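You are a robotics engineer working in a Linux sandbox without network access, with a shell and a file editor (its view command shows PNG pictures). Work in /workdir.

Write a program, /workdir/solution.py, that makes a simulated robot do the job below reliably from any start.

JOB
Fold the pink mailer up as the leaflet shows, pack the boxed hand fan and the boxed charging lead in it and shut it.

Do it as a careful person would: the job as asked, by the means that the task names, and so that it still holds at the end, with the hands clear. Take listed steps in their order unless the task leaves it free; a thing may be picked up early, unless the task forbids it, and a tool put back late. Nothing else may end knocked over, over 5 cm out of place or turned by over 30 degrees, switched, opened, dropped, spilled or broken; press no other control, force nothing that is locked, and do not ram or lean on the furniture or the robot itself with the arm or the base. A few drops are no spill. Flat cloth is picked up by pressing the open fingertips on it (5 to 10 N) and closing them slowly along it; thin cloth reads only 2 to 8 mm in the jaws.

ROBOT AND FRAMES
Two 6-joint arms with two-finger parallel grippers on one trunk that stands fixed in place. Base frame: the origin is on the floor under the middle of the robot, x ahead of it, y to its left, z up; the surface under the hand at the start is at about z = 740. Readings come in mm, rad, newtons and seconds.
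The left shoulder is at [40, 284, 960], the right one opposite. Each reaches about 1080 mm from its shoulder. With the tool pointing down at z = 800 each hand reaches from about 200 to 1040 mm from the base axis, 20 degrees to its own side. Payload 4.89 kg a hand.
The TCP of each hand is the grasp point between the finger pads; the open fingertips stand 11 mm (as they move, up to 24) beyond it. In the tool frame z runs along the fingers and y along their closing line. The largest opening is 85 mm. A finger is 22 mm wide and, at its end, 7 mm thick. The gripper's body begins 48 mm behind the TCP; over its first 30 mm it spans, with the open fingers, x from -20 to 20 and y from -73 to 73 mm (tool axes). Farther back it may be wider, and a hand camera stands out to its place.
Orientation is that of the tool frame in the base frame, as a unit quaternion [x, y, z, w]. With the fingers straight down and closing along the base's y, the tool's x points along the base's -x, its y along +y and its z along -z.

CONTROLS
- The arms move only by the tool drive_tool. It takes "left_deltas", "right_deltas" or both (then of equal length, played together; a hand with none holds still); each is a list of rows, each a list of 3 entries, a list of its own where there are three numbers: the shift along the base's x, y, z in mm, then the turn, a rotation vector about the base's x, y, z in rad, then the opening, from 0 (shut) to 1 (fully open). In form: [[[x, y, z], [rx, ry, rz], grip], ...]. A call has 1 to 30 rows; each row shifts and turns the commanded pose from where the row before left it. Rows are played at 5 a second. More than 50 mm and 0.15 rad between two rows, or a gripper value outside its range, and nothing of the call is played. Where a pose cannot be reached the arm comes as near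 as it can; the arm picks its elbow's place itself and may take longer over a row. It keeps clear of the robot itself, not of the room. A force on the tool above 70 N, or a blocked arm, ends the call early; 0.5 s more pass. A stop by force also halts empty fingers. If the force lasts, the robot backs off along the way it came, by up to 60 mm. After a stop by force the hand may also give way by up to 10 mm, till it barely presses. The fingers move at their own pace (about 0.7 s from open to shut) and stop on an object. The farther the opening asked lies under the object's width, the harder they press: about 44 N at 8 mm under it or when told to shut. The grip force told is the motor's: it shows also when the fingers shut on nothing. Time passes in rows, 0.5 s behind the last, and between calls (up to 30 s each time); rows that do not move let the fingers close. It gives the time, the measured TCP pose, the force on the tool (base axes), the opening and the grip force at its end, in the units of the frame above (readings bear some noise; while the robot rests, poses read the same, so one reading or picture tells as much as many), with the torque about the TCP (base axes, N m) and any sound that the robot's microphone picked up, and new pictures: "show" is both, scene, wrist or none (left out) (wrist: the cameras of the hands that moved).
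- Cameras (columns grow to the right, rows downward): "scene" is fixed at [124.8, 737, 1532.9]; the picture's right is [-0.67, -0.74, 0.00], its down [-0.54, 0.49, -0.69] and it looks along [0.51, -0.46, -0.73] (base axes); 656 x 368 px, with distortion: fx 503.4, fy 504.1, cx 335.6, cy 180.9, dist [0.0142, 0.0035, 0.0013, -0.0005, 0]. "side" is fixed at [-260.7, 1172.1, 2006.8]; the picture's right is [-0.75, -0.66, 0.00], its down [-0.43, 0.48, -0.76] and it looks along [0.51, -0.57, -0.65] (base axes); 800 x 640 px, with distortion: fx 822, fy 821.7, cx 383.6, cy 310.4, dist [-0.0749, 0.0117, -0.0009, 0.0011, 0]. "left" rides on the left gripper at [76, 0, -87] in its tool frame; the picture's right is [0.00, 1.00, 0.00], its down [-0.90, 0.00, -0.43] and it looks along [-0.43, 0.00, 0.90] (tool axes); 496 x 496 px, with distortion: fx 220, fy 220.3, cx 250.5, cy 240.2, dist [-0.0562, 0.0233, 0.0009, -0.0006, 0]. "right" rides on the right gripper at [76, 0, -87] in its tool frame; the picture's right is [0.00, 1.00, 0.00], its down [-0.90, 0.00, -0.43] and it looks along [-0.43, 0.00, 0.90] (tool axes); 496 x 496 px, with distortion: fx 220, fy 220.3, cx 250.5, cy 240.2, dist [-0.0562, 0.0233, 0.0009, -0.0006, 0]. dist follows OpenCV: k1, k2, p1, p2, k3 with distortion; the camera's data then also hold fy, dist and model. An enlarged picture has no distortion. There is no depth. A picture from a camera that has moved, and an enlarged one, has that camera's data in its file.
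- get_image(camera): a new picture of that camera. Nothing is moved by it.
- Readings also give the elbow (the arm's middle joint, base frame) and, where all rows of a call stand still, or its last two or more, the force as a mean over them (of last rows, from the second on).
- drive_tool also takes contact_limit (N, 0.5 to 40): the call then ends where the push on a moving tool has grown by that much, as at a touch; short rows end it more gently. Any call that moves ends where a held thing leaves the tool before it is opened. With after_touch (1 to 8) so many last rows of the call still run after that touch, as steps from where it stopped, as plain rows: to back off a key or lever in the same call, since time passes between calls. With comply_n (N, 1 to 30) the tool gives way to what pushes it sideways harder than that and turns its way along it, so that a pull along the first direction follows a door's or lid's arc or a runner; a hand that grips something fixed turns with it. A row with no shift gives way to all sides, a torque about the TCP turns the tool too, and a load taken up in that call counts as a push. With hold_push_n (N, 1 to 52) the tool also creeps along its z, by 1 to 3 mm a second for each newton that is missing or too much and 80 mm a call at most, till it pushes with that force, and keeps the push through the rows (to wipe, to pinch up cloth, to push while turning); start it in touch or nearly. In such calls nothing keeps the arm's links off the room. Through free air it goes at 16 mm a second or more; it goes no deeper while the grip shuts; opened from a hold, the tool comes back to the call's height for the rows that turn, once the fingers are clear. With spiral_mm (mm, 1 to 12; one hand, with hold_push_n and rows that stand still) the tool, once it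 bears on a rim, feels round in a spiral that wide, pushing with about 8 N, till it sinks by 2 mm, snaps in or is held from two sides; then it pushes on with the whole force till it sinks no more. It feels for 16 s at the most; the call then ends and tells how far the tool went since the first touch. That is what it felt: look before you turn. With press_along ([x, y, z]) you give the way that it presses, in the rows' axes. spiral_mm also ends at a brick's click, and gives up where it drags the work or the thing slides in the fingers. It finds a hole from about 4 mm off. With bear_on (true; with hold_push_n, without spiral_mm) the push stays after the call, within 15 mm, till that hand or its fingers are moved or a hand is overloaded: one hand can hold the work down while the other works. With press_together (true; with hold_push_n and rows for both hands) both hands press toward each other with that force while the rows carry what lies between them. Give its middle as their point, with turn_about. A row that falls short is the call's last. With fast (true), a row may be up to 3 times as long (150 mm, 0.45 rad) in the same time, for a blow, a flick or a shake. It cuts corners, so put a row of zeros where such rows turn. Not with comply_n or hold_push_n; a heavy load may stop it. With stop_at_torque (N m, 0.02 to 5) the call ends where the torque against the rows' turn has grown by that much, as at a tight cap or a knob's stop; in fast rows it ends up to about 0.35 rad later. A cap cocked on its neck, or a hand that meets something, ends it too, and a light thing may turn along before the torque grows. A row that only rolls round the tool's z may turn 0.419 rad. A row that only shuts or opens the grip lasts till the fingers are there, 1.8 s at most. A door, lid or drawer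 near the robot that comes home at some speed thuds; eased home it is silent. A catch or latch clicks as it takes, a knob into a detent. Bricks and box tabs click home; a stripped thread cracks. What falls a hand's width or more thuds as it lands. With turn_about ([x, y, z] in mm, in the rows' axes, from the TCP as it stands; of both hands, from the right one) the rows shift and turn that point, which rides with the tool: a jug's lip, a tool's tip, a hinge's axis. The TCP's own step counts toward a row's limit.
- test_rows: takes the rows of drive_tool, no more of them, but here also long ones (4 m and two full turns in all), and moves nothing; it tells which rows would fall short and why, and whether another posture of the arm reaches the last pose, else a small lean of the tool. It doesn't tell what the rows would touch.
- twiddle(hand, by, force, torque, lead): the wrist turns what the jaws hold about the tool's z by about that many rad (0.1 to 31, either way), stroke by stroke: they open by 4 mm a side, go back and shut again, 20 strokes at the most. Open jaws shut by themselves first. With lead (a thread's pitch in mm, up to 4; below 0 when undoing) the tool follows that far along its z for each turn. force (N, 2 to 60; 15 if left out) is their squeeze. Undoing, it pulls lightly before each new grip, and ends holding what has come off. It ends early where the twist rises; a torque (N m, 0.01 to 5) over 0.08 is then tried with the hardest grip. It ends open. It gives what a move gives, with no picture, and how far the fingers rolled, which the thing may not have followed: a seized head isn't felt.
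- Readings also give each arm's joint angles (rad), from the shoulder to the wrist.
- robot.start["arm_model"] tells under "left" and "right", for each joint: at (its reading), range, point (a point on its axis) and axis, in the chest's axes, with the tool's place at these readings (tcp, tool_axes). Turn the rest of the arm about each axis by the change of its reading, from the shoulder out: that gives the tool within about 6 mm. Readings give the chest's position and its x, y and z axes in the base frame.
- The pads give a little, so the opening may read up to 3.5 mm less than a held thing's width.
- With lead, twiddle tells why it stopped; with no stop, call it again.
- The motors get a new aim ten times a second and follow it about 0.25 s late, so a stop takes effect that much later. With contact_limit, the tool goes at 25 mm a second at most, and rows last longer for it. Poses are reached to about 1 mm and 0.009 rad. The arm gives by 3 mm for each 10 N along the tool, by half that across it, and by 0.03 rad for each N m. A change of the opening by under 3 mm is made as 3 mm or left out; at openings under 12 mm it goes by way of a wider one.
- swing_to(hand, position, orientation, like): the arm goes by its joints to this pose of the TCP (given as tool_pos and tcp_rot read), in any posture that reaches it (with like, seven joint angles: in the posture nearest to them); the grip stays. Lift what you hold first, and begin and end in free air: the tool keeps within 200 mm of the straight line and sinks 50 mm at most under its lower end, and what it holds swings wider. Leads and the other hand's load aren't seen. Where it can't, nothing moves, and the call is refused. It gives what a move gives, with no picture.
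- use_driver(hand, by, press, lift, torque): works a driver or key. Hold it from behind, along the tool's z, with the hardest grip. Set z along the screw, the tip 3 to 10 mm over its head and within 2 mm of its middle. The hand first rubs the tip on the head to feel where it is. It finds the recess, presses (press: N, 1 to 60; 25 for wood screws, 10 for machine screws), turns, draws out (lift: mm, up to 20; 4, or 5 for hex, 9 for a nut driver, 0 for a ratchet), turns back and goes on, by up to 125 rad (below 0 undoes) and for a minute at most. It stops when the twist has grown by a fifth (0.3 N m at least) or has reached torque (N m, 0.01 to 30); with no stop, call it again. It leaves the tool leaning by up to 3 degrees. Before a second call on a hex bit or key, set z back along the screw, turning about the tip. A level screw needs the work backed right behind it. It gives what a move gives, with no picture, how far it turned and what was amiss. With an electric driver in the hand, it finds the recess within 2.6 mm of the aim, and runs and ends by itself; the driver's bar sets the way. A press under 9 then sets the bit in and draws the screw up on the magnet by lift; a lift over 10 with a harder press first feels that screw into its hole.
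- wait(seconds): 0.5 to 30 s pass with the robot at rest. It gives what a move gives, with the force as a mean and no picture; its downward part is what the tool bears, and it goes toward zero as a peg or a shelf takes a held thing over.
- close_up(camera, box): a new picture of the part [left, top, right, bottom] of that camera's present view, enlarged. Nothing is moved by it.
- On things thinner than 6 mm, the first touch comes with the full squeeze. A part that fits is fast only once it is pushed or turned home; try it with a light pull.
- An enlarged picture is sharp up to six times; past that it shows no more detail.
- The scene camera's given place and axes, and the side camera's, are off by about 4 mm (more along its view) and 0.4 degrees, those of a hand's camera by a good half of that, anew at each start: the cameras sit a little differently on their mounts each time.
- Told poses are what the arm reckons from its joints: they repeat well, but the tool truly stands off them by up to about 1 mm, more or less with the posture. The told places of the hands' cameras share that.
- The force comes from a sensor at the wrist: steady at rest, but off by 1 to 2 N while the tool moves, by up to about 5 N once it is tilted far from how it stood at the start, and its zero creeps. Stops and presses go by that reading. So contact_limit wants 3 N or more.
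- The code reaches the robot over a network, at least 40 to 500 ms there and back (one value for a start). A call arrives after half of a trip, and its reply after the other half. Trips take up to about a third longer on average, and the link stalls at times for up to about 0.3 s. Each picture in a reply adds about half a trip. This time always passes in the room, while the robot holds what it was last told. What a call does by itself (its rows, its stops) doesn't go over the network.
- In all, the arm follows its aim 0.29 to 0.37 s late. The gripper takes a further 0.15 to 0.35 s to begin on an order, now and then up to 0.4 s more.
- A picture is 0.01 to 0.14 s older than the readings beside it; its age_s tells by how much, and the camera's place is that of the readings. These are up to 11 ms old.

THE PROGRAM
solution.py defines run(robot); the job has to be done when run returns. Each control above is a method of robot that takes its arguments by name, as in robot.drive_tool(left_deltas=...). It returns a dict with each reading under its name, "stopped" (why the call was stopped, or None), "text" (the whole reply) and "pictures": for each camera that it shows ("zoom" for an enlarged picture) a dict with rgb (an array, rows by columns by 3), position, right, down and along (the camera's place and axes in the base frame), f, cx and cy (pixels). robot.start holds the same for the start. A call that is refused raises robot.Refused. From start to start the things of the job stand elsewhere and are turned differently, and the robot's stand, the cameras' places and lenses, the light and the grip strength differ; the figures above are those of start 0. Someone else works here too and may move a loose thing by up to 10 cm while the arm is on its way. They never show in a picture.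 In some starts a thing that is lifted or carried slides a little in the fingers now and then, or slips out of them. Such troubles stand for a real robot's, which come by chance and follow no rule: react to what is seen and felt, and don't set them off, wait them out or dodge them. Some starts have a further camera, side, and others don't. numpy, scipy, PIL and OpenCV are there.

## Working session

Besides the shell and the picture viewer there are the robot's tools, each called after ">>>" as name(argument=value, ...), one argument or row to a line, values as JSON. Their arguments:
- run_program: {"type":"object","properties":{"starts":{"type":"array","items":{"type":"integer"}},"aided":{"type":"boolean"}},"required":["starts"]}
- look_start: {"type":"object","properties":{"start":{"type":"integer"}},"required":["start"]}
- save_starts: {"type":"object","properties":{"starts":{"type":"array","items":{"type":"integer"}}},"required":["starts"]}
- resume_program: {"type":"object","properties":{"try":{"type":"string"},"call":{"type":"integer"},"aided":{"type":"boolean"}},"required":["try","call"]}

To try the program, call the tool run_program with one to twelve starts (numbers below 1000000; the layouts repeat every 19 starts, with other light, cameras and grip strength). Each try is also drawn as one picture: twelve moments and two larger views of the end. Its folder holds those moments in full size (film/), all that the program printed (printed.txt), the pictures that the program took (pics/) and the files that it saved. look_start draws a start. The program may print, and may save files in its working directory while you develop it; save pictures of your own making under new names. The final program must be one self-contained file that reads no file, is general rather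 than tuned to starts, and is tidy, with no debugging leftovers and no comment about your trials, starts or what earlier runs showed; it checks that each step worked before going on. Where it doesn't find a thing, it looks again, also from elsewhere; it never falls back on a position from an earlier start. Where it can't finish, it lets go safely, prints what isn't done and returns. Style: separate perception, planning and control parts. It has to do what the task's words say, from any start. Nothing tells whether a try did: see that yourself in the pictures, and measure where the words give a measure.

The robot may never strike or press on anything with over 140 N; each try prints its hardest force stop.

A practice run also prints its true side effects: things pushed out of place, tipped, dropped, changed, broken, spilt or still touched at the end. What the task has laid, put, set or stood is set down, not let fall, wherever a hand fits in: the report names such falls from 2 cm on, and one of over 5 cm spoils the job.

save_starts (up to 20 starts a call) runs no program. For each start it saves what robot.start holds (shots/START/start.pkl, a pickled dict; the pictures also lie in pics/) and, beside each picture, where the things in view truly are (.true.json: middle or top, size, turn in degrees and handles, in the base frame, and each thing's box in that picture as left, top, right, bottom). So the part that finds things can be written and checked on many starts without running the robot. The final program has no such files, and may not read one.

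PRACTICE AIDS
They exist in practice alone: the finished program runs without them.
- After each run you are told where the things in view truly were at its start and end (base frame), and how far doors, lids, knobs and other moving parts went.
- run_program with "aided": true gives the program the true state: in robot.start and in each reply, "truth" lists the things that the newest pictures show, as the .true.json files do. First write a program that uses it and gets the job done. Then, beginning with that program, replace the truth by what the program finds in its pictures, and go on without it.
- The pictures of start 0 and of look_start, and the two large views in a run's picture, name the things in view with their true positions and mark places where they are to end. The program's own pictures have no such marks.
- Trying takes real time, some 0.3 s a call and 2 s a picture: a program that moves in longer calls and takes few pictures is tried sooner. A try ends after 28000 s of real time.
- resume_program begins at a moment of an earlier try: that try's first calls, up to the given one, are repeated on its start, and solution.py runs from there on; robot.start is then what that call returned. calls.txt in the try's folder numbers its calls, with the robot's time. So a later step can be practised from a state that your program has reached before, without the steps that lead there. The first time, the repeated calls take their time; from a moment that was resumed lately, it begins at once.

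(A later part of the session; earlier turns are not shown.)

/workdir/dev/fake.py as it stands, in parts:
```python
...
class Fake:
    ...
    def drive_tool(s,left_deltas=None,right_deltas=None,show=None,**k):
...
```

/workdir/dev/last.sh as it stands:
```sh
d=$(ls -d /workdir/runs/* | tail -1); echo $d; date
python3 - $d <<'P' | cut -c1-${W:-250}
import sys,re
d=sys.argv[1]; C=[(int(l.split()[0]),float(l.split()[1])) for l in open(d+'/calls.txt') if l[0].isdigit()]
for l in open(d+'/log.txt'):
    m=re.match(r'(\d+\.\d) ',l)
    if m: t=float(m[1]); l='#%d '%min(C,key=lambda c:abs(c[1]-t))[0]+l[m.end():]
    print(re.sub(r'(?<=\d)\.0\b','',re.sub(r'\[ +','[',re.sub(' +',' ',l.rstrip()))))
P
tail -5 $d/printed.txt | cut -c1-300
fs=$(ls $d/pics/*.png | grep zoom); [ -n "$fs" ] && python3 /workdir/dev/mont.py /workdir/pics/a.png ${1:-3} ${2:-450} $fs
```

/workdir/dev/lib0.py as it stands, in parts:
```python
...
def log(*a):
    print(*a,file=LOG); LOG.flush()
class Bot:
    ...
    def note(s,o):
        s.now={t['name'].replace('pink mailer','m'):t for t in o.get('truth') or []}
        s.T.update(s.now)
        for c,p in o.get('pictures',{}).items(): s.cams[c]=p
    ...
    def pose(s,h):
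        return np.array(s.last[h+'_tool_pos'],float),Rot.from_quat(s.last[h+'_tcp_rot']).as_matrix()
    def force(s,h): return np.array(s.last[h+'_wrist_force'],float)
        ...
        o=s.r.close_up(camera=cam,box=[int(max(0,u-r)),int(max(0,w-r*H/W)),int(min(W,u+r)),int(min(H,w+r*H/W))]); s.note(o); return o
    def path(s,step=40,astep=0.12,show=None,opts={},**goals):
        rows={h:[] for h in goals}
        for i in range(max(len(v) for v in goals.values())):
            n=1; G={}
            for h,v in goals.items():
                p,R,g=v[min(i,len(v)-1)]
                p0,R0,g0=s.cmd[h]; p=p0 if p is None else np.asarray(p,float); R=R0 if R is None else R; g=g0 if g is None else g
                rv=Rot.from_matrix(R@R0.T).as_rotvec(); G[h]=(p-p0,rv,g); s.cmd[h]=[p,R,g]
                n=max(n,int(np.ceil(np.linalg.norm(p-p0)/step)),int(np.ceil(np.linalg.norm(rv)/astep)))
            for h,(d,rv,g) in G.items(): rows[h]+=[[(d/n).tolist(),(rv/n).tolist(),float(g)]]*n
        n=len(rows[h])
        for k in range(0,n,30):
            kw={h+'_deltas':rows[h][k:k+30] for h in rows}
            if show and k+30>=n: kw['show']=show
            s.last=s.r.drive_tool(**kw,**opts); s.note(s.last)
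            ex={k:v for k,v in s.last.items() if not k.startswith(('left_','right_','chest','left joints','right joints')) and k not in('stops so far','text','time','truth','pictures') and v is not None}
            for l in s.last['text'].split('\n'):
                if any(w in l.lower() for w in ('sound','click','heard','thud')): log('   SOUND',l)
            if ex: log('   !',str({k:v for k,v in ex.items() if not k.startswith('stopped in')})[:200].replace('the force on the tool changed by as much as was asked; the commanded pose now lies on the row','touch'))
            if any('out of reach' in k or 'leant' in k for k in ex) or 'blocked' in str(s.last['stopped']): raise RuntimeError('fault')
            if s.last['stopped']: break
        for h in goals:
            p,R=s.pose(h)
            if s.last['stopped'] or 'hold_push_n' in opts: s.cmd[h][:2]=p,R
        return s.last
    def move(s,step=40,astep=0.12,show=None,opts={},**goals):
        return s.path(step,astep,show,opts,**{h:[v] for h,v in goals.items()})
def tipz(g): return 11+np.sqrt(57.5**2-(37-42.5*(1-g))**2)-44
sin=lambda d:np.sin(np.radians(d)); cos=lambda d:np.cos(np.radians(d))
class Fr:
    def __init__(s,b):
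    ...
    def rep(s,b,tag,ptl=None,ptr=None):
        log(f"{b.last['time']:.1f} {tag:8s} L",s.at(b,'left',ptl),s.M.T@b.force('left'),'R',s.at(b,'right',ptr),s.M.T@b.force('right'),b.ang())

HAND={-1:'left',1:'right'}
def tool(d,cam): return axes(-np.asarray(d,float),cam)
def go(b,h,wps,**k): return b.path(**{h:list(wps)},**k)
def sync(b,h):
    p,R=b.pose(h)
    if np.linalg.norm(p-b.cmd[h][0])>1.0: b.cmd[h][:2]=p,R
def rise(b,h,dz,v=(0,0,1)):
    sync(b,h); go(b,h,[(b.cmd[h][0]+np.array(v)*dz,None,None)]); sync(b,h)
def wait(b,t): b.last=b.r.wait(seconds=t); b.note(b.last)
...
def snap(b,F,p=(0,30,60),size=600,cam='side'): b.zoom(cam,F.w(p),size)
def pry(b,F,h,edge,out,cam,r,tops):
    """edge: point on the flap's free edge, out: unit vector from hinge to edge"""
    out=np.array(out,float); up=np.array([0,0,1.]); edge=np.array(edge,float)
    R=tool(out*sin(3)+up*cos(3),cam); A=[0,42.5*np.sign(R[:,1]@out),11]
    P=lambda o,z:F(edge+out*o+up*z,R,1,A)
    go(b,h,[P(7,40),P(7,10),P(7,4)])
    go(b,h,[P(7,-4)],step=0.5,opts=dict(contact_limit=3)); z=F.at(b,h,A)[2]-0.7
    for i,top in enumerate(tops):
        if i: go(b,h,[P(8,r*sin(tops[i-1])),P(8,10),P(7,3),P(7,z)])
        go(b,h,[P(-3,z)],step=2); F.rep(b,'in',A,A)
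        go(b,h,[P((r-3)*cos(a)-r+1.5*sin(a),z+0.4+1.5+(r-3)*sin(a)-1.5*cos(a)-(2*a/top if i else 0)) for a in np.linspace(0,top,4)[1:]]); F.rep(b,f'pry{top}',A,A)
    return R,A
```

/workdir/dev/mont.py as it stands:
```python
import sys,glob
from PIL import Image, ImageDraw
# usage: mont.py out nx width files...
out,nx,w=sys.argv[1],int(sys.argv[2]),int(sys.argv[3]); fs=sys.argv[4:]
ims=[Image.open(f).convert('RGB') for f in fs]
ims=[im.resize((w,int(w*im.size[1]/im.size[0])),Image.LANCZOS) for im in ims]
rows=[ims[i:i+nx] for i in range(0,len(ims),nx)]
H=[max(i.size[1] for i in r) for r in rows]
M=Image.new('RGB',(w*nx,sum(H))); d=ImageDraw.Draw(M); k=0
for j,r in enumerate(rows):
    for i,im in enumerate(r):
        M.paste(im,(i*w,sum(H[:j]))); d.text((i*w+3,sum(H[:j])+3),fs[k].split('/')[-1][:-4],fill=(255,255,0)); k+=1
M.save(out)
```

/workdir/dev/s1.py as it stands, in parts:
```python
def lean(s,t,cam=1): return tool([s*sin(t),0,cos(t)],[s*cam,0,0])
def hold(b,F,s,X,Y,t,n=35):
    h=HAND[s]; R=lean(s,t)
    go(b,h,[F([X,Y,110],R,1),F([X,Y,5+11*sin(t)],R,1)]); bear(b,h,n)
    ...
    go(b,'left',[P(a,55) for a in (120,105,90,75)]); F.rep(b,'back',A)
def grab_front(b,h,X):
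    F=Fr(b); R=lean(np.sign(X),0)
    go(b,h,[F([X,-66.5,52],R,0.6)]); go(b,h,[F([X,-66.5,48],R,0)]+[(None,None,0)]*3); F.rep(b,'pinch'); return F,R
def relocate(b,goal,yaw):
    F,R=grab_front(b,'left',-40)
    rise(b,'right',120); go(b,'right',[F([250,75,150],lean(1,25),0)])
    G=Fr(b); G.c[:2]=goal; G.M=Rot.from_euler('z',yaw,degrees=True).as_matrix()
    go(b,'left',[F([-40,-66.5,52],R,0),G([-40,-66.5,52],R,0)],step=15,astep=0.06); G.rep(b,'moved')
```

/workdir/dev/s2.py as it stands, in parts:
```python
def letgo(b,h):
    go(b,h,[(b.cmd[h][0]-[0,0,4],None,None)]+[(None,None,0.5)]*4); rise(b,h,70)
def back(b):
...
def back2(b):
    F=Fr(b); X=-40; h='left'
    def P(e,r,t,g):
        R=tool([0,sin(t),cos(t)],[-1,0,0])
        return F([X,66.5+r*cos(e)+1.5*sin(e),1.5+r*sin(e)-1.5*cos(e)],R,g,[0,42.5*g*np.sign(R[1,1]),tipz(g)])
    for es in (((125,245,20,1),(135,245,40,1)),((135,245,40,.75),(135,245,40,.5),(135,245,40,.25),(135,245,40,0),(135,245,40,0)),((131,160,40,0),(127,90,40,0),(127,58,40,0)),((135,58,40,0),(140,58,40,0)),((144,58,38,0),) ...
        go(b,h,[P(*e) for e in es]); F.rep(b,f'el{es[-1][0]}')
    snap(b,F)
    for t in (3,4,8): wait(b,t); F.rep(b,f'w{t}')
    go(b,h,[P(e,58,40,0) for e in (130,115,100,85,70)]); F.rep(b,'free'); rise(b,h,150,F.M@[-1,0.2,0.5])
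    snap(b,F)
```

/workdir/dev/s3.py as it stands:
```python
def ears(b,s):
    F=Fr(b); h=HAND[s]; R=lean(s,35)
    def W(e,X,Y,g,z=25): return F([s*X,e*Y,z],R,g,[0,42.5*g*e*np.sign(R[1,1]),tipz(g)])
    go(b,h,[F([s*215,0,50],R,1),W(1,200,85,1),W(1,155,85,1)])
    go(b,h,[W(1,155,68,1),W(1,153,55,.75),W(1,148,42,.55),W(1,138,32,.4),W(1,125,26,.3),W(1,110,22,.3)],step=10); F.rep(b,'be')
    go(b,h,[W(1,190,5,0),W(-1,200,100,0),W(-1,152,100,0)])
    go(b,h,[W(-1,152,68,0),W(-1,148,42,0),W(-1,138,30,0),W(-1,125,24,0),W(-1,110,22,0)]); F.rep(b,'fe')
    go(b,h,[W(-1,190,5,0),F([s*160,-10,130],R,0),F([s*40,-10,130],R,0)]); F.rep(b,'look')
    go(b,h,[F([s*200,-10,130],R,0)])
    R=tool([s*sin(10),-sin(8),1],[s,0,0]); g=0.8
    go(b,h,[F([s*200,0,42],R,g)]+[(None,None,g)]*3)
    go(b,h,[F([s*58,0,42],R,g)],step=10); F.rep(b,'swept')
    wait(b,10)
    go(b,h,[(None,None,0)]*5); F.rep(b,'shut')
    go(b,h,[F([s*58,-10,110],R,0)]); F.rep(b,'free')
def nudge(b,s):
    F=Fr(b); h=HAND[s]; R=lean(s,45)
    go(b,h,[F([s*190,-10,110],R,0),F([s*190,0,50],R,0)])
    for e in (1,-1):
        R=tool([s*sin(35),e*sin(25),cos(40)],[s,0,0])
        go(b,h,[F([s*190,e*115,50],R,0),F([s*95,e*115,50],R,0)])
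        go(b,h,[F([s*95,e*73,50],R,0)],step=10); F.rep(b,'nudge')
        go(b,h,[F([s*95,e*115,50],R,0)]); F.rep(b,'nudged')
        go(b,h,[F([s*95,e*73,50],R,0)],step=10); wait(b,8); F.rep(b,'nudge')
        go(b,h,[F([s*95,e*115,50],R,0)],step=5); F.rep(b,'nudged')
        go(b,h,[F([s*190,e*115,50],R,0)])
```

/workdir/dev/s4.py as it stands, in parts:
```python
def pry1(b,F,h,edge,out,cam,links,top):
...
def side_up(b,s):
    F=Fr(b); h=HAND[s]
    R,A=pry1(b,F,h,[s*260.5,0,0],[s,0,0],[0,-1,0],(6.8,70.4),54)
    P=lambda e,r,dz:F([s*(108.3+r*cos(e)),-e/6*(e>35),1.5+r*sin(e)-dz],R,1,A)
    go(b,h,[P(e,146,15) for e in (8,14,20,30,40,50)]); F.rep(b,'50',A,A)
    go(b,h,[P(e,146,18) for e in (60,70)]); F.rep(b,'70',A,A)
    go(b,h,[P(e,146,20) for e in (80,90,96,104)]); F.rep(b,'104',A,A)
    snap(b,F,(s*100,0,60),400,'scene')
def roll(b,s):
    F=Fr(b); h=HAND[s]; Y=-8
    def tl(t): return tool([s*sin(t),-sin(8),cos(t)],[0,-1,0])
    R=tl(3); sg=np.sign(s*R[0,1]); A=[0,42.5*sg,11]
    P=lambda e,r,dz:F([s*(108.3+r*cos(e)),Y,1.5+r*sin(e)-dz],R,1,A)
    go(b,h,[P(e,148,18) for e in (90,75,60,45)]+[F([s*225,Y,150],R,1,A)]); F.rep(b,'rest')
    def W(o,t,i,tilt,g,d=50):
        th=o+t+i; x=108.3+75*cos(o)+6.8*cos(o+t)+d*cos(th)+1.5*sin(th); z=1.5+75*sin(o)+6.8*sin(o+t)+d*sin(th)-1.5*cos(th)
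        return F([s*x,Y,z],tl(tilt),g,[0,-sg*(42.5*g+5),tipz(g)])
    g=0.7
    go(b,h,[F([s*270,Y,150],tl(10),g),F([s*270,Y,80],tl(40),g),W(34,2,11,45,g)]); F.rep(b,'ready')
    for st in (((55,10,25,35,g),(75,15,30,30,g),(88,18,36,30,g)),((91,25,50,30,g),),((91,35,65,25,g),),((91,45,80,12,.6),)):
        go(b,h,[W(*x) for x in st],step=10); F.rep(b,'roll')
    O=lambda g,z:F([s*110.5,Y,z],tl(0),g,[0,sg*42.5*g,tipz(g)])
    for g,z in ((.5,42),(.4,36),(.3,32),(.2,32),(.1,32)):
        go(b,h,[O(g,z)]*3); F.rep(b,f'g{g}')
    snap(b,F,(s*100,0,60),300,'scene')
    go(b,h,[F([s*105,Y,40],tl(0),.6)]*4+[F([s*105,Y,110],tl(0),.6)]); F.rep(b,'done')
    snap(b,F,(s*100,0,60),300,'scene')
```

```bash
cd /workdir; bash dev/last.sh 2 496
```

```text
/workdir/runs/028_start5
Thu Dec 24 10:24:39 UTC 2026
#127 ready L [-20. 114.4 49.8] [1.1 1.3 0.1] R [19.3 -115.6 49.9] [0.6 -0.8 -0.1] m[612, 190, 741] -89 t0 BW=84 FW=84 LBE=88 LFE=90 L=11 RBE=90 RFE=90 RIW=107 ROW=90 RWT=72
#129 y77 L [-19.8 76.6 49.7] [2.1 2.1 0.2] R [19.7 -77.5 49.9] [0.7 -1.9 -0.7] m[613, 190, 741] -88 t0 BW=91 FW=89 LBE=88 LFE=90 L=11 RBE=88 RFE=87 RIW=71 ROW=50 RWT=39
#131 y74 L [-20. 74.5 50. ] [0.5 5.6 0. ] R [19.6 -75.6 49.8] [1.6 -5.4 -0.5] m[611, 190, 742] -88 t0 BW=91 FW=92 LBE=88 LFE=90 L=11 RBE=88 RFE=88 RIW=71 ROW=50 RWT=39
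#133 y72 L [-20.9 73.6 51. ] [-0.8 9.7 0.5] R [20.2 -75.1 49.8] [2.1 -9.1 0.2] m[611, 190, 742] -87 t1 BW=91 FW=92 LBE=88 LFE=90 L=10 RBE=88 RFE=88 RIW=71 ROW=50 RWT=39
#135 y70 L [-21.4 73.3 52.1] [-2.4 13.6 0.4] R [20.3 -74.8 49.8] [3.3 -13.1 1.1] m[612, 191, 743] -87 t1 BW=91 FW=92 LBE=88 LFE=90 L=9 RBE=88 RFE=88 RIW=71 ROW=50 RWT=39
#137 y68 L [-22.4 73.2 52.3] [-4.5 18.3 1.2] R [20.2 -73.8 49.8] [6.3 -17.9 1.5] m[613, 191, 743] -87 t1 BW=91 FW=92 LBE=88 LFE=90 L=8 RBE=88 RFE=88 RIW=71 ROW=50 RWT=40
#138 w L [-22.5 73.2 52.3] [-4.6 17.9 1.1] R [20.2 -73.7 49.8] [6. -17.4 1.5] m[613, 191, 743] -86 t1 BW=92 FW=92 LBE=88 LFE=90 L=8 RBE=88 RFE=88 RIW=71 ROW=50 RWT=40
#139 off L [-20. 99.4 50.2] [1.9 1.3 0.5] R [19.5 -100. 50.6] [0.9 -0.4 -0.9] m[612, 190, 741] -87 t0 BW=86 FW=81 LBE=88 LFE=90 L=10 RBE=85 RFE=88 RIW=71 ROW=50 RWT=40
 ! {'stopped': 'stopped in row 11 (right hand): the force on the tool passed its limit at 76 N (the readings are from after the stop); the commanded pose is now the measured one'}
#141 over L [-16.6 100.2 50.5] [1.8 1.7 0.7] R [92.3 -7.2 79. ] [0.7 -0.1 4.3] m[612, 190, 741] -87 t0 BW=85 FW=82 LBE=87 LFE=90 L=10 RBE=85 RFE=108 RIW=80 RLW=1 ROW=60 RWT=35
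 ! {'stopped': 'stopped in row 3 (right hand): the force on the tool passed its limit at 96 N (the readings are from after the stop); the commanded pose is now the measured one'}
#142 z8 L [-16.6 100.1 50.5] [2. 1.2 0.4] R [90.3 -4.7 77.7] [0.3 1.5 5.2] m[612, 190, 741] -87 t0 BW=85 FW=84 LBE=87 LFE=90 L=10 RBE=91 RFE=114 RIW=79 RLW=1 ROW=63 RWT=36
 ! {'stopped': 'stopped in row 3 (right hand): the force on the tool passed its limit at 77 N (the readings are from after the stop); the commanded pose is now the measured one'}
#143 z4 L [-16.6 100. 50.4] [1.8 1.5 0.5] R [89.3 -4.5 76.3] [0.3 -2.5 6. ] m[612, 190, 741] -87 t0 BW=86 FW=86 LBE=87 LFE=90 L=10 RBE=96 RFE=120 RIW=77 RLW=1 ROW=65 RWT=38
 ! {'stopped': 'stopped in row 3 (right hand): the force on the tool passed its limit at 89 N (the readings are from after the stop); the commanded pose is now the measured one'}
#144 z0 L [-16.6 100. 50.5] [2.1 1.4 0.7] R [90.2 -2.4 76.2] [0.4 -1.4 6.6] m[612, 190, 741] -87 t0 BW=86 FW=86 LBE=87 LFE=90 L=10 RBE=92 RFE=118 RIW=79 RLW=1 ROW=65 RWT=37
 ! {'stopped': 'stopped in row 3 (right hand): the force on the tool passed its limit at 105 N (the readings are from after the stop); the commanded pose is now the measured one'}
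#145 z-4 L [-16.7 100.5 50. ] [1.8 2.5 0.4] R [91.5 -2.1 76.2] [-0.8 -1.4 2.7] m[612, 190, 742] -87 t0 BW=86 FW=86 LBE=87 LFE=90 L=10 RBE=90 RFE=110 RIW=85 RLW=1 ROW=66 RWT=31
 ! {'stopped': 'stopped in row 3 (right hand): the force on the tool passed its limit at 81 N (the readings are from after the stop); the commanded pose is now the measured one'}
#146 z-8 L [-16.7 100. 51. ] [2.1 1.3 1.1] R [90.5 -0.4 75.9] [2.2 -3.4 9.3] m[612, 190, 741] -87 t0 BW=86 FW=86 LBE=87 LFE=90 L=10 RBE=89 RFE=109 RIW=83 RLW=1 ROW=65 RWT=33
 ! {'stopped': 'stopped in row 3 (right hand): the force on the tool passed its limit at 88 N (the readings are from after the stop); the commanded pose is now the measured one'}
#147 z14 L [-16.7 99.9 51. ] [1.7 1.2 0.5] R [90.9 0.5 75.9] [1.5 -2.6 9.4] m[612, 190, 741] -87 t0 BW=86 FW=86 LBE=87 LFE=90 L=10 RBE=89 RFE=108 RIW=83 RLW=1 ROW=65 RWT=33
#148 done L [-16.6 100.1 50.6] [2.1 1.5 0.6] R [104.5 -7.9 106.8] [-0. -0.8 -0.2] m[612, 190, 741] -87 t0 BW=86 FW=81 LBE=87 L=10 RBE=85 RFE=90 RIW=71 RLW=1 ROW=51 RWT=36 TF=7ls: cannot access '/workdir/runs/028_start5/pics/*.png': No such file or directory
```

```bash
cd /workdir/dev; cat > r.py <<'P'
def run(robot):
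    b=Bot(robot); F=Fr(b); s=1; h='right'; Y=-4
    F.rep(b,'start')
    R=tool([0,-sin(6),1],[0,-1,0])
    O=lambda g,z:F([s*104.9,Y,z],R,g)
    go(b,h,[O(.09,9)]*4+[O(.09,5)]*2); F.rep(b,f'pinch {b.last["right_finger_gap"]} {b.last["right_gripper_force"]}')
    rise(b,'left',50)
    for e in (1,-1):
        RL=tool([-sin(35),e*sin(25),cos(40)],[-1,0,0])
        go(b,'left',[F([-190,e*115,50],RL,0),F([-60,e*115,50],RL,0)])
        for y in (80,77,75,73,71):
            go(b,'left',[F([-60,e*y,50],RL,0)]*2,step=10); F.rep(b,f'y{y}')
        go(b,'left',[F([-60,e*115,50],RL,0),F([-190,e*115,50],RL,0)]); F.rep(b,'off')
    for z in (2,-1,-4,14):
        go(b,h,[O(.09,z)]*3); F.rep(b,f'z{z}')
    go(b,h,[O(.4,14)]*3+[O(.4,110)]); F.rep(b,'done')
P
cat lib0.py s1.py s2.py s3.py s4.py r.py > ../solution.py; sed -i "s/ or 'blocked' in str(s.last\['stopped'\])/ or 'blocked' in str(s.last['stopped']) or 'passed its limit' in str(s.last['stopped'])/" lib0.py;  cat lib0.py s1.py s2.py s3.py s4.py r.py > ../solution.py
```

```text
(no output)
```

>>> resume_program(
  try="026_start5",
  call=116,
  aided=true,
)

```text
start 5: the program ran to its end; ended at 365 s after 21 calls; force stops 0; side effects: mailer right side is still touched; mailer right roll is still touched; mailer right inner is still touched; picture: runs/029_start5/film.png
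truly, at the start (base frame, mm): pink mailer middle [672.0, 166.0, 741.0], turned -92.0 degrees; boxed hand fan middle [630.0, -183.0, 758.0], turned 29.0 degrees; pink mailer inside top [676.0, 166.0, 743.0], turned -92.0 degrees; boxed charging lead middle [839.0, -143.0, 749.0], turned -35.0 degrees; pink mailer left front ear middle [574.0, 305.0, 741.0], turned to -0.0 degrees (shut 90.0, open 0.0); pink mailer left outer wall middle [677.0, 312.0, 741.0], turned to -0.0 degrees (shut 90.0, open 0.0); pink mailer left wall top middle [678.0, 353.0, 741.0], turned to 0.0 degrees (shut 90.0, open 0.0); pink mailer left inner wall middle [680.0, 393.0, 741.0], turned to 0.0 degrees (shut 90.0, open 0.0); electric cross screwdriver middle [663.0, -521.0, 899.0], turned 0.0 degrees; pink mailer right inner wall middle [664.0, -61.0, 741.0], turned to 0.0 degrees (shut 90.0, open 0.0); cross screwdriver middle [748.0, -521.0, 841.0], turned 0.0 degrees; pink mailer right wall top middle [665.0, -21.0, 741.0], turned to 0.0 degrees (shut 90.0, open 0.0); pink mailer front wall middle [568.0, 170.0, 741.0], turned to 0.0 degrees (shut 90.0, open 0.0); way bar (green end pushed in: it drives in; red: o middle [663.0, -526.0, 848.0], slid to 5.0 (shut -5.0, open 5.0); pink mailer left back ear middle [779.0, 298.0, 741.0], turned to 0.0 degrees (shut 90.0, open 0.0); pink mailer right outer wall middle [667.0, 20.0, 741.0], turned to -0.0 degrees (shut 90.0, open 0.0)
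truly, at the end (base frame, mm): pink mailer middle [595.0, 172.0, 804.0], turned -90.0 degrees; boxed hand fan middle [630.0, -183.0, 758.0], turned 29.0 degrees; pink mailer inside top [599.0, 172.0, 803.0], turned -90.0 degrees; boxed charging lead middle [839.0, -143.0, 749.0], turned -35.0 degrees; pink mailer right front ear middle [584.0, 76.0, 875.0], turned to 89.4 degrees (shut 90.0, open 0.0); pink mailer right inner wall middle [622.0, 92.0, 857.0], turned to 104.4 degrees (shut 90.0, open 0.0); pink mailer right outer wall middle [617.0, 69.0, 853.0], turned to 88.4 degrees (shut 90.0, open 0.0); pink mailer right wall top middle [638.0, 76.0, 885.0], turned to 48.4 degrees (shut 90.0, open 0.0); pink mailer right back ear middle [651.0, 70.0, 832.0], turned to 89.4 degrees (shut 90.0, open 0.0); pink mailer front wall middle [557.0, 182.0, 873.0], turned to 84.4 degrees (shut 90.0, open 0.0); pink mailer left inner wall middle [598.0, 397.0, 776.0], turned to 1.1 degrees (shut 90.0, open 0.0); pink mailer left wall top middle [596.0, 357.0, 779.0], turned to 1.4 degrees (shut 90.0, open 0.0); pink mailer right lid wing middle [729.0, 62.0, 903.0], turned to 1.3 degrees (shut 90.0, open 0.0); pink mailer back wall middle [674.0, 172.0, 798.0], turned to 84.4 degrees (shut 90.0, open 0.0); pink mailer left outer wall middle [595.0, 316.0, 783.0], turned to 3.5 degrees (shut 90.0, open 0.0); pink mailer left front ear middle [582.0, 284.0, 842.0], turned to 89.5 degrees (shut 90.0, open 0.0)
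truly, parts that move: pink mailer left front ear turns from 90 (shut) to 0 (open) degrees: -0 at the start, -0 to 89.9 on the way, 89.5 at the end; pink mailer left outer wall turns from 90 (shut) to 0 (open) degrees: -0 at the start, -0.7 to 3.5 on the way, 3.5 at the end; pink mailer left wall top turns from 90 (shut) to 0 (open) degrees: 0 at the start, -0.4 to 1.4 on the way, 1.4 at the end; pink mailer left inner wall turns from 90 (shut) to 0 (open) degrees: 0 at the start, 0 to 1.1 on the way, 1.1 at the end; pink mailer right inner wall turns from 90 (shut) to 0 (open) degrees: 0 at the start, 0 to 119.8 on the way, 104.4 at the end; pink mailer right wall top turns from 90 (shut) to 0 (open) degrees: 0 at the start, 0 to 63.9 on the way, 48.4 at the end; pink mailer front wall turns from 90 (shut) to 0 (open) degrees: 0 at the start, 0 to 87.1 on the way, 84.4 at the end; way bar (green end pushed in: it drives in; red: o slides from -5 (shut) to 5 (open) mm: 5 at the start, 5 to 5 on the way, 5 at the end
```

```bash
cd /workdir; bash dev/last.sh 2 496
```

```text
/workdir/runs/029_start5
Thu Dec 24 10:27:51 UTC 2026
#116 start L [-215.8 -1.2 5.5] [2.4 -2.8 35.1] R [105. -4.7 10. ] [-2. -1.2 1.4] m[611, 190, 742] -89 t0 BW=83 FW=83 LBE=88 LFE=90 LIW=1 LOW=-1 RBE=90 RFE=90 RIW=120 ROW=90 RWT=59
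#117 pinch 9.2 21.1 L [-215.8 -1.2 5.5] [2.2 -2.1 34.1] R [104.7 -4.8 9.7] [-0.5 -3.3 10.8] m[611, 190, 742] -89 t0 BW=83 FW=83 LBE=88 LFE=90 LIW=1 LOW=-1 RBE=90 RFE=90 RIW=120 ROW=90 RWT=60
#120 y80 L [-61.5 81.3 50.5] [-0. 5.3 0.2] R [104.3 -4.4 9.6] [0.3 -5.2 11.2] m[610, 191, 742] -88 t0 BW=83 FW=83 LBE=88 LLW=5 L=20 RBE=90 RFE=90 RIW=119 RLW=1 ROW=90 RWT=61
#121 y77 L [-62.2 79. 51.2] [-1.4 6.6 0.8] R [103.9 -4.4 9.5] [-0.4 -5.6 11.4] m[609, 191, 742] -88 t0 BW=83 FW=83 LBE=88 LLW=5 L=19 RBE=90 RFE=90 RIW=119 RLW=1 ROW=90 RWT=61
#122 y75 L [-62.3 77.3 51.2] [-2.1 7.7 0.9] R [103.8 -4.5 9.5] [-0.6 -6. 11.1] m[608, 191, 742] -87 t0 BW=83 FW=83 LBE=88 LLW=5 L=19 RBE=90 RFE=90 RIW=119 RLW=1 ROW=90 RWT=61
#123 y73 L [-62.6 75.2 51.1] [-1.5 6.7 0.6] R [103.7 -4.6 9.5] [-0.7 -6. 11.2] m[607, 192, 742] -87 t0 BW=84 FW=83 LBE=88 LLW=4 L=18 RBE=90 RFE=90 RIW=118 RLW=1 ROW=90 RWT=61
#124 y71 L [-62.5 73.5 50.9] [-2. 7.4 0.7] R [103.6 -4.6 9.5] [-1. -5.8 11.3] m[606, 192, 742] -86 t0 BW=85 FW=83 LBE=88 LLW=4 L=17 RBE=90 RFE=90 RIW=118 RLW=1 ROW=90 RWT=62
#125 off L [-188.3 115.1 50.1] [1.4 1.5 0.3] R [104. -4.4 9.5] [0.4 -5.5 11.9] m[608, 191, 742] -87 t0 BW=85 FW=83 LBE=88 LIW=1 LLW=1 RBE=90 RFE=90 RIW=118 RLW=1 ROW=90 RWT=62
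#127 y80 L [-60.2 -80.2 50.5] [-4.2 -5.7 -3.7] R [104.5 -3.1 9.2] [1. -0.1 10.9] m[613, 191, 742] -89 t0 BW=85 FW=83 LBE=88 LFE=90 RBE=90 RFE=90 RIW=118 RLW=1 ROW=90 RWT=62
#128 y77 L [-60.8 -77.8 50.6] [-4.6 -6.4 -3.5] R [104.9 -2.9 9.2] [1. 0.1 11. ] m[615, 190, 742] -90 t0 BW=85 FW=84 LBE=88 LFE=90 RBE=90 RFE=90 RIW=117 RLW=1 ROW=90 RWT=62
#129 y75 L [-60.6 -75.8 50.7] [-4.5 -6.3 -3.5] R [105. -2.9 9.2] [0.8 0.6 10.1] m[615, 190, 742] -90 t0 BW=85 FW=85 LBE=88 LFE=90 RBE=90 RFE=90 RIW=117 RLW=1 ROW=90 RWT=62
#130 y73 L [-60.3 -73.7 51. ] [-4.7 -6.6 -3.8] R [105.3 -2.5 9.2] [1.3 1.3 10.9] m[616, 190, 742] -90 t0 BW=85 FW=86 LBE=88 LFE=90 RBE=90 RFE=90 RIW=117 RLW=1 ROW=90 RWT=63
#131 y71 L [-60.5 -71.5 50.7] [-2.4 -7. -4.2] R [105.3 -2.4 9.2] [1.2 1.1 10.6] m[617, 190, 742] -91 t0 BW=85 FW=87 LBE=88 LFE=90 RBE=90 RFE=90 RIW=117 RLW=1 ROW=90 RWT=63
#132 off L [-190.6 -115.1 50.7] [-1.7 -3. -3.5] R [105. -2.5 9.2] [1.5 1.1 11. ] m[616, 190, 742] -90 t0 BW=85 FW=87 LFE=90 LIW=1 RBE=90 RFE=90 RIW=117 RLW=1 ROW=90 RWT=63
#133 z2 L [-190.4 -115. 50.7] [-1.8 -3. -3.7] R [104.9 -2.4 9.3] [1.6 -0.8 17.1] m[616, 190, 742] -90 t0 BW=85 FW=87 LFE=90 LIW=1 RBE=90 RFE=90 RIW=117 RLW=1 ROW=90 RWT=63
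#134 z-1 L [-190.3 -115.1 50.8] [-1.8 -2.9 -3.8] R [104.8 -2.4 9.3] [2.5 -2.2 22.2] m[615, 190, 742] -90 t0 BW=85 FW=87 LFE=90 LIW=1 RBE=90 RFE=90 RIW=117 RLW=1 ROW=90 RWT=63
#135 z-4 L [-190.3 -115.2 50.9] [-1.8 -3. -3.7] R [104.8 -2.4 9.2] [4.8 -6.2 30. ] m[615, 190, 742] -90 t0 BW=85 FW=87 LFE=90 LIW=1 RBE=90 RFE=90 RIW=116 RLW=1 ROW=90 RWT=64
#136 z14 L [-190.4 -114.7 50.5] [-2.2 -2.9 -3.6] R [104.6 -4.6 13.7] [0.3 -0.7 -1.1] m[611, 190, 746] -89 t0 BW=85 FW=87 LFE=90 LIW=1 RBE=90 RFE=90 RIW=116 RLW=1 ROW=90 RWT=64
#137 done L [-190.3 -114.6 50.4] [-2. -2.7 -3.7] R [104.9 -5. 109.9] [0.2 -0.3 -1.4] m[596, 172, 804] -90 t34 BW=84 FW=84 LFE=90 LIW=1 LOW=4 LWT=1 RBE=89 RFE=89 RIW=105 RLW=1 ROW=88 RWT=48ls: cannot access '/workdir/runs/029_start5/pics/*.png': No such file or directory
```

```bash
cd /workdir/dev; cat > r.py <<'P'
def front(b):
    F=Fr(b); X=-40; R=tool([0,-sin(3),cos(3)],[-1,0,0])
    b.move(left=F([X,-105,110],R,1),right=F([50,75,110],lean(1,25),1))
    hold(b,F,1,50,75,25); F=Fr(b); F.rep(b,'hold')
    R,A=pry1(b,F,'left',[X,-140.5,0],[0,-1,0],[-1,0,0],(74,),45); F=Fr(b)
    P=lambda a,r,dz=0:F([X,-66.5-r*cos(a)-1.5*sin(a),1.5+r*sin(a)-1.5*cos(a)-dz],R,1,A)
    go(b,'left',[P(a,72,12) for a in (12,12,22,33,45)]+[P(60,73,14),P(75,74,17),P(90,55)]); F.rep(b,'90',A)
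    go(b,'left',[P(a,58) for a in (105,120,130,137)]); F.rep(b,'137',A)
    for a in (141,145,149,153,157):
        go(b,'left',[P(a,58)]*2); F.rep(b,f'{a}',A)
        if b.force('left')[2]>30: break
    snap(b,F,(0,-40,20),400,'left')
    for t in (3,4,8): wait(b,t); F.rep(b,f'w{t}',A)
    go(b,'left',[P(a,58) for a in (135,120,105,90,85)]); F.rep(b,'back',A)
def run(robot):
    b=Bot(robot); front(b)
P
cat lib0.py s1.py s2.py s3.py s4.py r.py > ../solution.py; python3 fake.py 5
```

```text
dry run ok: t 42 calls 20
```

>>> run_program(
  starts=[5],
  aided=true,
)

```text
start 5: the program ran to its end; ended at 48 s after 20 calls; force stops 0; side effects: mailer is still touched; mailer back is still touched; picture: runs/030_start5/film.png
truly, at the start (base frame, mm): pink mailer middle [672.0, 166.0, 741.0], turned -92.0 degrees; boxed hand fan middle [630.0, -183.0, 758.0], turned 29.0 degrees; pink mailer inside top [676.0, 166.0, 743.0], turned -92.0 degrees; boxed charging lead middle [839.0, -143.0, 749.0], turned -35.0 degrees; pink mailer left front ear middle [574.0, 305.0, 741.0], turned to -0.0 degrees (shut 90.0, open 0.0); pink mailer left outer wall middle [677.0, 312.0, 741.0], turned to -0.0 degrees (shut 90.0, open 0.0); pink mailer left wall top middle [678.0, 353.0, 741.0], turned to 0.0 degrees (shut 90.0, open 0.0); pink mailer left inner wall middle [680.0, 393.0, 741.0], turned to 0.0 degrees (shut 90.0, open 0.0); electric cross screwdriver middle [663.0, -521.0, 899.0], turned 0.0 degrees; pink mailer right inner wall middle [664.0, -61.0, 741.0], turned to 0.0 degrees (shut 90.0, open 0.0); cross screwdriver middle [748.0, -521.0, 841.0], turned 0.0 degrees; pink mailer right wall top middle [665.0, -21.0, 741.0], turned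 to 0.0 degrees (shut 90.0, open 0.0); pink mailer front wall middle [568.0, 170.0, 741.0], turned to 0.0 degrees (shut 90.0, open 0.0); way bar (green end pushed in: it drives in; red: o middle [663.0, -526.0, 848.0], slid to 5.0 (shut -5.0, open 5.0); pink mailer left back ear middle [779.0, 298.0, 741.0], turned to 0.0 degrees (shut 90.0, open 0.0); pink mailer right outer wall middle [667.0, 20.0, 741.0], turned to -0.0 degrees (shut 90.0, open 0.0)
truly, at the end (base frame, mm): pink mailer middle [672.0, 166.0, 741.0], turned -92.0 degrees; boxed hand fan middle [630.0, -183.0, 758.0], turned 29.0 degrees; pink mailer inside top [676.0, 166.0, 743.0], turned -92.0 degrees; boxed charging lead middle [839.0, -143.0, 749.0], turned -35.0 degrees; pink mailer front wall middle [606.0, 169.0, 779.0], turned to 90.6 degrees (shut 90.0, open 0.0); pink mailer back wall middle [776.0, 163.0, 741.0], turned to -0.0 degrees (shut 90.0, open 0.0); pink mailer right back ear middle [770.0, 28.0, 742.0], turned to 0.1 degrees (shut 90.0, open 0.0); pink mailer left front ear middle [598.0, 301.0, 778.0], turned to -24.5 degrees (shut 90.0, open 0.0); pink mailer right outer wall middle [667.0, 20.0, 741.0], turned to 0.0 degrees (shut 90.0, open 0.0); pink mailer left outer wall middle [677.0, 312.0, 742.0], turned to 0.0 degrees (shut 90.0, open 0.0); pink mailer lid middle [879.0, 159.0, 741.0], turned to 0.0 degrees (shut 90.0, open 0.0); pink mailer right lid wing middle [875.0, 34.0, 742.0], turned to 0.1 degrees (shut 90.0, open 0.0); pink mailer right wall top middle [666.0, -20.0, 742.0], turned to -0.0 degrees (shut 90.0, open 0.0); pink mailer left wall top middle [679.0, 353.0, 742.0], turned to -0.0 degrees (shut 90.0, open 0.0); pink mailer right front ear middle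 [589.0, 37.0, 778.0], turned to -24.5 degrees (shut 90.0, open 0.0); pink mailer left back ear middle [780.0, 298.0, 742.0], turned to 0.0 degrees (shut 90.0, open 0.0)
truly, parts that move: pink mailer left front ear turns from 90 (shut) to 0 (open) degrees: -0 at the start, -46.6 to -0 on the way, -24.5 at the end; pink mailer left outer wall turns from 90 (shut) to 0 (open) degrees: -0 at the start, -0 to -0 on the way, 0 at the end; pink mailer left wall top turns from 90 (shut) to 0 (open) degrees: 0 at the start, 0 to 0 on the way, -0 at the end; pink mailer left inner wall turns from 90 (shut) to 0 (open) degrees: 0 at the start, 0 to 0 on the way, 0 at the end; pink mailer right inner wall turns from 90 (shut) to 0 (open) degrees: 0 at the start, 0 to 0 on the way, -0 at the end; pink mailer right wall top turns from 90 (shut) to 0 (open) degrees: 0 at the start, 0 to 0 on the way, -0 at the end; pink mailer front wall turns from 90 (shut) to 0 (open) degrees: 0 at the start, 0 to 151.7 on the way, 90.6 at the end; way bar (green end pushed in: it drives in; red: o slides from -5 (shut) to 5 (open) mm: 5 at the start, 5 to 5 on the way, 5 at the end
```

```bash
cd /workdir; bash dev/last.sh 2 496
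```

```text
/workdir/runs/030_start5
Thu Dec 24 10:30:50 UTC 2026
#3 hold L [-40.3 -105.6 111. ] [-0.4 -0.2 0.1] R [50.3 75.5 6.6] [4.1 -9.1 34.6] m[672, 166, 741] -92 t0
 ! {'stopped': "stopped in row 11 (left hand): touch's line, as far along as the tool got"}
#6 in L [-40.8 -140.5 0.5] [-2.9 -8. 3.3] R [50.2 118.1 6.5] [4.1 -7.7 33.7] m[672, 166, 741] -92 t0
#7 pry L [-40.6 -120.5 51. ] [-1.8 -7.8 1.1] R [50.2 118.2 6.5] [3.8 -7.4 33.9] m[672, 166, 741] -92 t0 FW=42
#8 free L [-40.4 -147.5 4.2] [-0.6 -0.9 -0.1] R [50.2 118.3 6.5] [3.6 -8. 34. ] m[672, 166, 741] -92 t0 FW=16
#9 90 L [-39.6 -69.4 57.3] [0.9 -4.7 0.9] R [50.2 75.9 6.5] [3.8 -7.5 34.4] m[672, 166, 741] -92 t0 FW=88
#10 137 L [-39.7 -26.1 43.6] [-0.3 -3.2 2. ] R [50.2 75.9 6.5] [3.8 -7.4 34.2] m[672, 166, 741] -92 t0 FW=134
#11 141 L [-40. -23.5 41.2] [0.6 -6.4 2.5] R [50.2 75.9 6.5] [3.4 -6.4 33.8] m[672, 166, 741] -92 t0 FW=137 LFE=-4 RFE=-4
#12 145 L [-39.9 -21.3 38.8] [0.4 -6.1 5.4] R [50.2 75.9 6.5] [2.9 -6.4 33.6] m[672, 166, 741] -92 t0 FW=140 LFE=-10 RFE=-10
#13 149 L [-40. -19.7 36.7] [0.6 -6. 7.9] R [50.2 75.9 6.5] [3.3 -5.9 33.5] m[672, 166, 741] -92 t0 FW=143 LFE=-17 RFE=-17
#14 153 L [-39.8 -17.8 34.3] [0.5 -7.5 9.8] R [50.2 76.1 6.7] [3.2 -5.7 33.4] m[672, 166, 741] -92 t0 FW=146 LFE=-25 RFE=-25
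#15 157 L [-39.9 -16.1 31.4] [1.1 -8.5 11.8] R [50.2 76.1 6.7] [2.8 -5.5 33.4] m[672, 166, 741] -92 t0 FW=149 LFE=-34 RFE=-34
#17 w3 L [-39.9 -15. 29.6] [1.3 -5.3 8.6] R [50.1 76.1 6.7] [3.1 -5.8 33.6] m[672, 166, 741] -92 t0 FW=151 LFE=-44 RFE=-44
#18 w4 L [-39.9 -14.8 29.3] [1.3 -4.8 7.9] R [50.1 76.2 6.7] [3. -5.5 33.5] m[672, 166, 741] -92 t0 FW=152 LFE=-46 RFE=-46
#19 w8 L [-39.9 -14.7 29.2] [1. -4.3 8. ] R [50.1 76.3 6.7] [2.9 -5.3 33.6] m[672, 166, 741] -92 t0 FW=152 LFE=-47 RFE=-47
#20 back L [-40.1 -72.7 59.6] [-0.3 -0.8 -0.4] R [50.1 76.3 6.7] [3.1 -5.6 33.9] m[672, 166, 741] -92 t0 FW=91 LFE=-24 RFE=-24
```

```bash
cd /workdir/dev; python3 - <<'P'
s=open('lib0.py').read()
# continue after the spurious "held thing left" stop
old=s[s.index("    def path("):s.index("    def move(")]
new='''    def path(s,step=40,astep=0.12,show=None,opts={},**goals):
        W={h:[] for h in goals}; cur={h:list(s.cmd[h]) for h in goals}
        for i in range(max(len(v) for v in goals.values())):
            n=1; G={}
            for h,v in goals.items():
                p,R,g=v[min(i,len(v)-1)]
                p0,R0,g0=cur[h]; p=p0 if p is None else np.asarray(p,float); R=R0 if R is None else R; g=g0 if g is None else g
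                rv=Rot.from_matrix(R@R0.T).as_rotvec(); G[h]=(p0,R0,p-p0,rv,g); cur[h]=[p,R,g]
                n=max(n,int(np.ceil(np.linalg.norm(p-p0)/step)),int(np.ceil(np.linalg.norm(rv)/astep)))
            for h,(p0,R0,d,rv,g) in G.items(): W[h]+=[[p0+d*k/n,Rot.from_rotvec(rv*k/n).as_matrix()@R0,float(g)] for k in range(1,n+1)]
        n=len(W[h]); k=0
        while k<n:
            kw={}
            for h in W:
                w=[s.cmd[h]]+W[h][k:k+30]
                kw[h+'_deltas']=[[(c[0]-a[0]).tolist(),Rot.from_matrix(c[1]@a[1].T).as_rotvec().tolist(),c[2]] for a,c in zip(w,w[1:])]; s.cmd[h]=list(w[-1])
            if show and k+30>=n: kw['show']=show
            s.last=s.r.drive_tool(**kw,**opts); s.note(s.last); st=str(s.last['stopped'])
            ex={k:v for k,v in s.last.items() if not k.startswith(('left_','right_','chest','left joints','right joints','stopped in')) and k not in('stops so far','text','time','truth','pictures') and v is not None}
            if ex and 'as much as was asked' not in st: log('   !',str(ex)[:200])
            if any('out of reach' in k or 'leant' in k for k in ex) or 'blocked' in st or 'passed its limit' in st: raise RuntimeError('fault')
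            if s.last['stopped'] or 'hold_push_n' in opts:
                for h in W: s.cmd[h][:2]=s.pose(h)
            if 'held thing' in st:
                r=k+int(st.split('row ')[1].split()[0].strip(':'))-1
                return s.path(step,astep,show,opts,**{h:[tuple(x) for x in W[h][r:]] for h in W})
            if s.last['stopped']: break
            k+=30
        return s.last
'''
s=s.replace(old,new)
s=s.replace("""def rise(b,h,dz,v=(0,0,1)):
    sync(b,h); go(b,h,[(b.cmd[h][0]+np.array(v)*dz,None,None)]); sync(b,h)""","""def rise(b,h,dz,v=(0,0,1)):
    go(b,h,[(b.cmd[h][0]+np.array(v)*dz,None,None)]); sync(b,h)""")
s=s[:s.index("def pry(b")]
open('lib0.py','w').write(s)
s=open('s1.py').read()
old=s[s.index("def front("):s.index("def grab_front")]
new='''def front(b):
    F=Fr(b); X=-40; R=tool([0,-sin(3),cos(3)],[-1,0,0])
    b.move(left=F([X,-105,110],R,1),right=F([50,75,110],lean(1,25),1))
    hold(b,F,1,50,75,25); F=Fr(b); F.rep(b,'hold')
    R,A=pry1(b,F,'left',[X,-140.5,0],[0,-1,0],[-1,0,0],(74,),45); F=Fr(b)
    P=lambda a,r,dz=0:F([X,-66.5-r*cos(a)-1.5*sin(a),1.5+r*sin(a)-1.5*cos(a)-dz],R,1,A)
    go(b,'left',[P(a,72,12) for a in (12,12,22,33,45)]+[P(60,73,14),P(75,74,17),P(90,55)]+[P(a,58) for a in (105,120,130,137,145,153)])
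    wait(b,8); F.rep(b,'bent',A)
    go(b,'left',[P(a,58) for a in (135,120,105,90,75)]); F.rep(b,'back',A)
'''
open('s1.py','w').write(s.replace(old,new))
s=open('s2.py').read()
s=s.replace("((144,58,38,0),)","((145,58,40,0),(151,58,40,0))").replace("    snap(b,F)\n    for t in (3,4,8)","    for t in (8,)").replace("\n    snap(b,F)","")
open('s2.py','w').write(s)
s=open('s3.py').read()
s=s.replace("W(1,200,85,1),W(1,155,85,1)","W(1,200,102,1),W(1,155,102,1)").replace("W(-1,200,100,0),W(-1,152,100,0)","W(-1,200,112,0),W(-1,152,112,0)")
s=s.replace("""        go(b,h,[F([s*95,e*73,50],R,0)],step=10); wait(b,8); F.rep(b,'nudge')
        go(b,h,[F([s*95,e*115,50],R,0)],step=5); F.rep(b,'nudged')
""","").replace("e*73,50","e*75,50")
open('s3.py','w').write(s)
s=open('s4.py').read()
s=s.replace("    snap(b,F,(s*100,0,60),400,'scene')\n","")
s=s[:s.index("    O=lambda g,z:F([s*110.5")]+'''    O=lambda g,z:F([s*111,Y,z],tl(0),g,[0,sg*42.5*g,tipz(g)])
    go(b,h,[O(g,z) for g,z in ((.5,42),(.4,36),(.3,32),(.2,32),(.14,32)) for _ in range(2)]); F.rep(b,'shut')
def lock(b,s):
    F=Fr(b); h=HAND[s]; Y=-4; R=tool([0,-sin(6),1],[0,-1,0]); sg=np.sign(s*R[0,1])
    O=lambda g,z:F([s*111,Y,z],R,g,[0,sg*42.5*g,tipz(g)])
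    for z in (12,8,5,2,-1,-4):
        go(b,h,[O(.14,z)]*2); F.rep(b,f'z{z}')
    go(b,h,[(None,None,0)]*4); F.rep(b,f'sq {b.last["right_finger_gap"]}')
    go(b,h,[(None,None,.4)]*5); F.rep(b,'open')
    go(b,h,[F([s*105,Y,110],R,.4)]); F.rep(b,'done')
'''
open('s4.py','w').write(s)
P
cat > r.py <<'P'
def swap(b,s):
    """hand s works, the other holds"""
    F=Fr(b); hold(b,F,-s,-s*215,0,20); rise(b,HAND[s],100)
def run(robot):
    b=Bot(robot); front(b); relocate(b,(625,190),-90); letgo(b,'left'); back(b); back2(b)
    F=Fr(b); go(b,'left',[F([-260,60,110],lean(-1,35),1),F([-240,0,80],lean(-1,35),1)])
    ears(b,-1); go(b,'left',[F([-215,-10,130],lean(-1,20),0)]); swap(b,1); ears(b,1); nudge(b,1)
    go(b,'right',[F([225,-100,110],lean(1,20),1),F([225,0,110],tool([0,0,1],[0,-1,0]),1)])
    side_up(b,1); roll(b,1); lock(b,1)
P
cat lib0.py s1.py s2.py s3.py s4.py r.py > ../solution.py; python3 fake.py 5 625 190 -90
```

```text
WARN ['lock:203', 'run:215'] right table 735.0
dry run ok: t 220 calls 100
```

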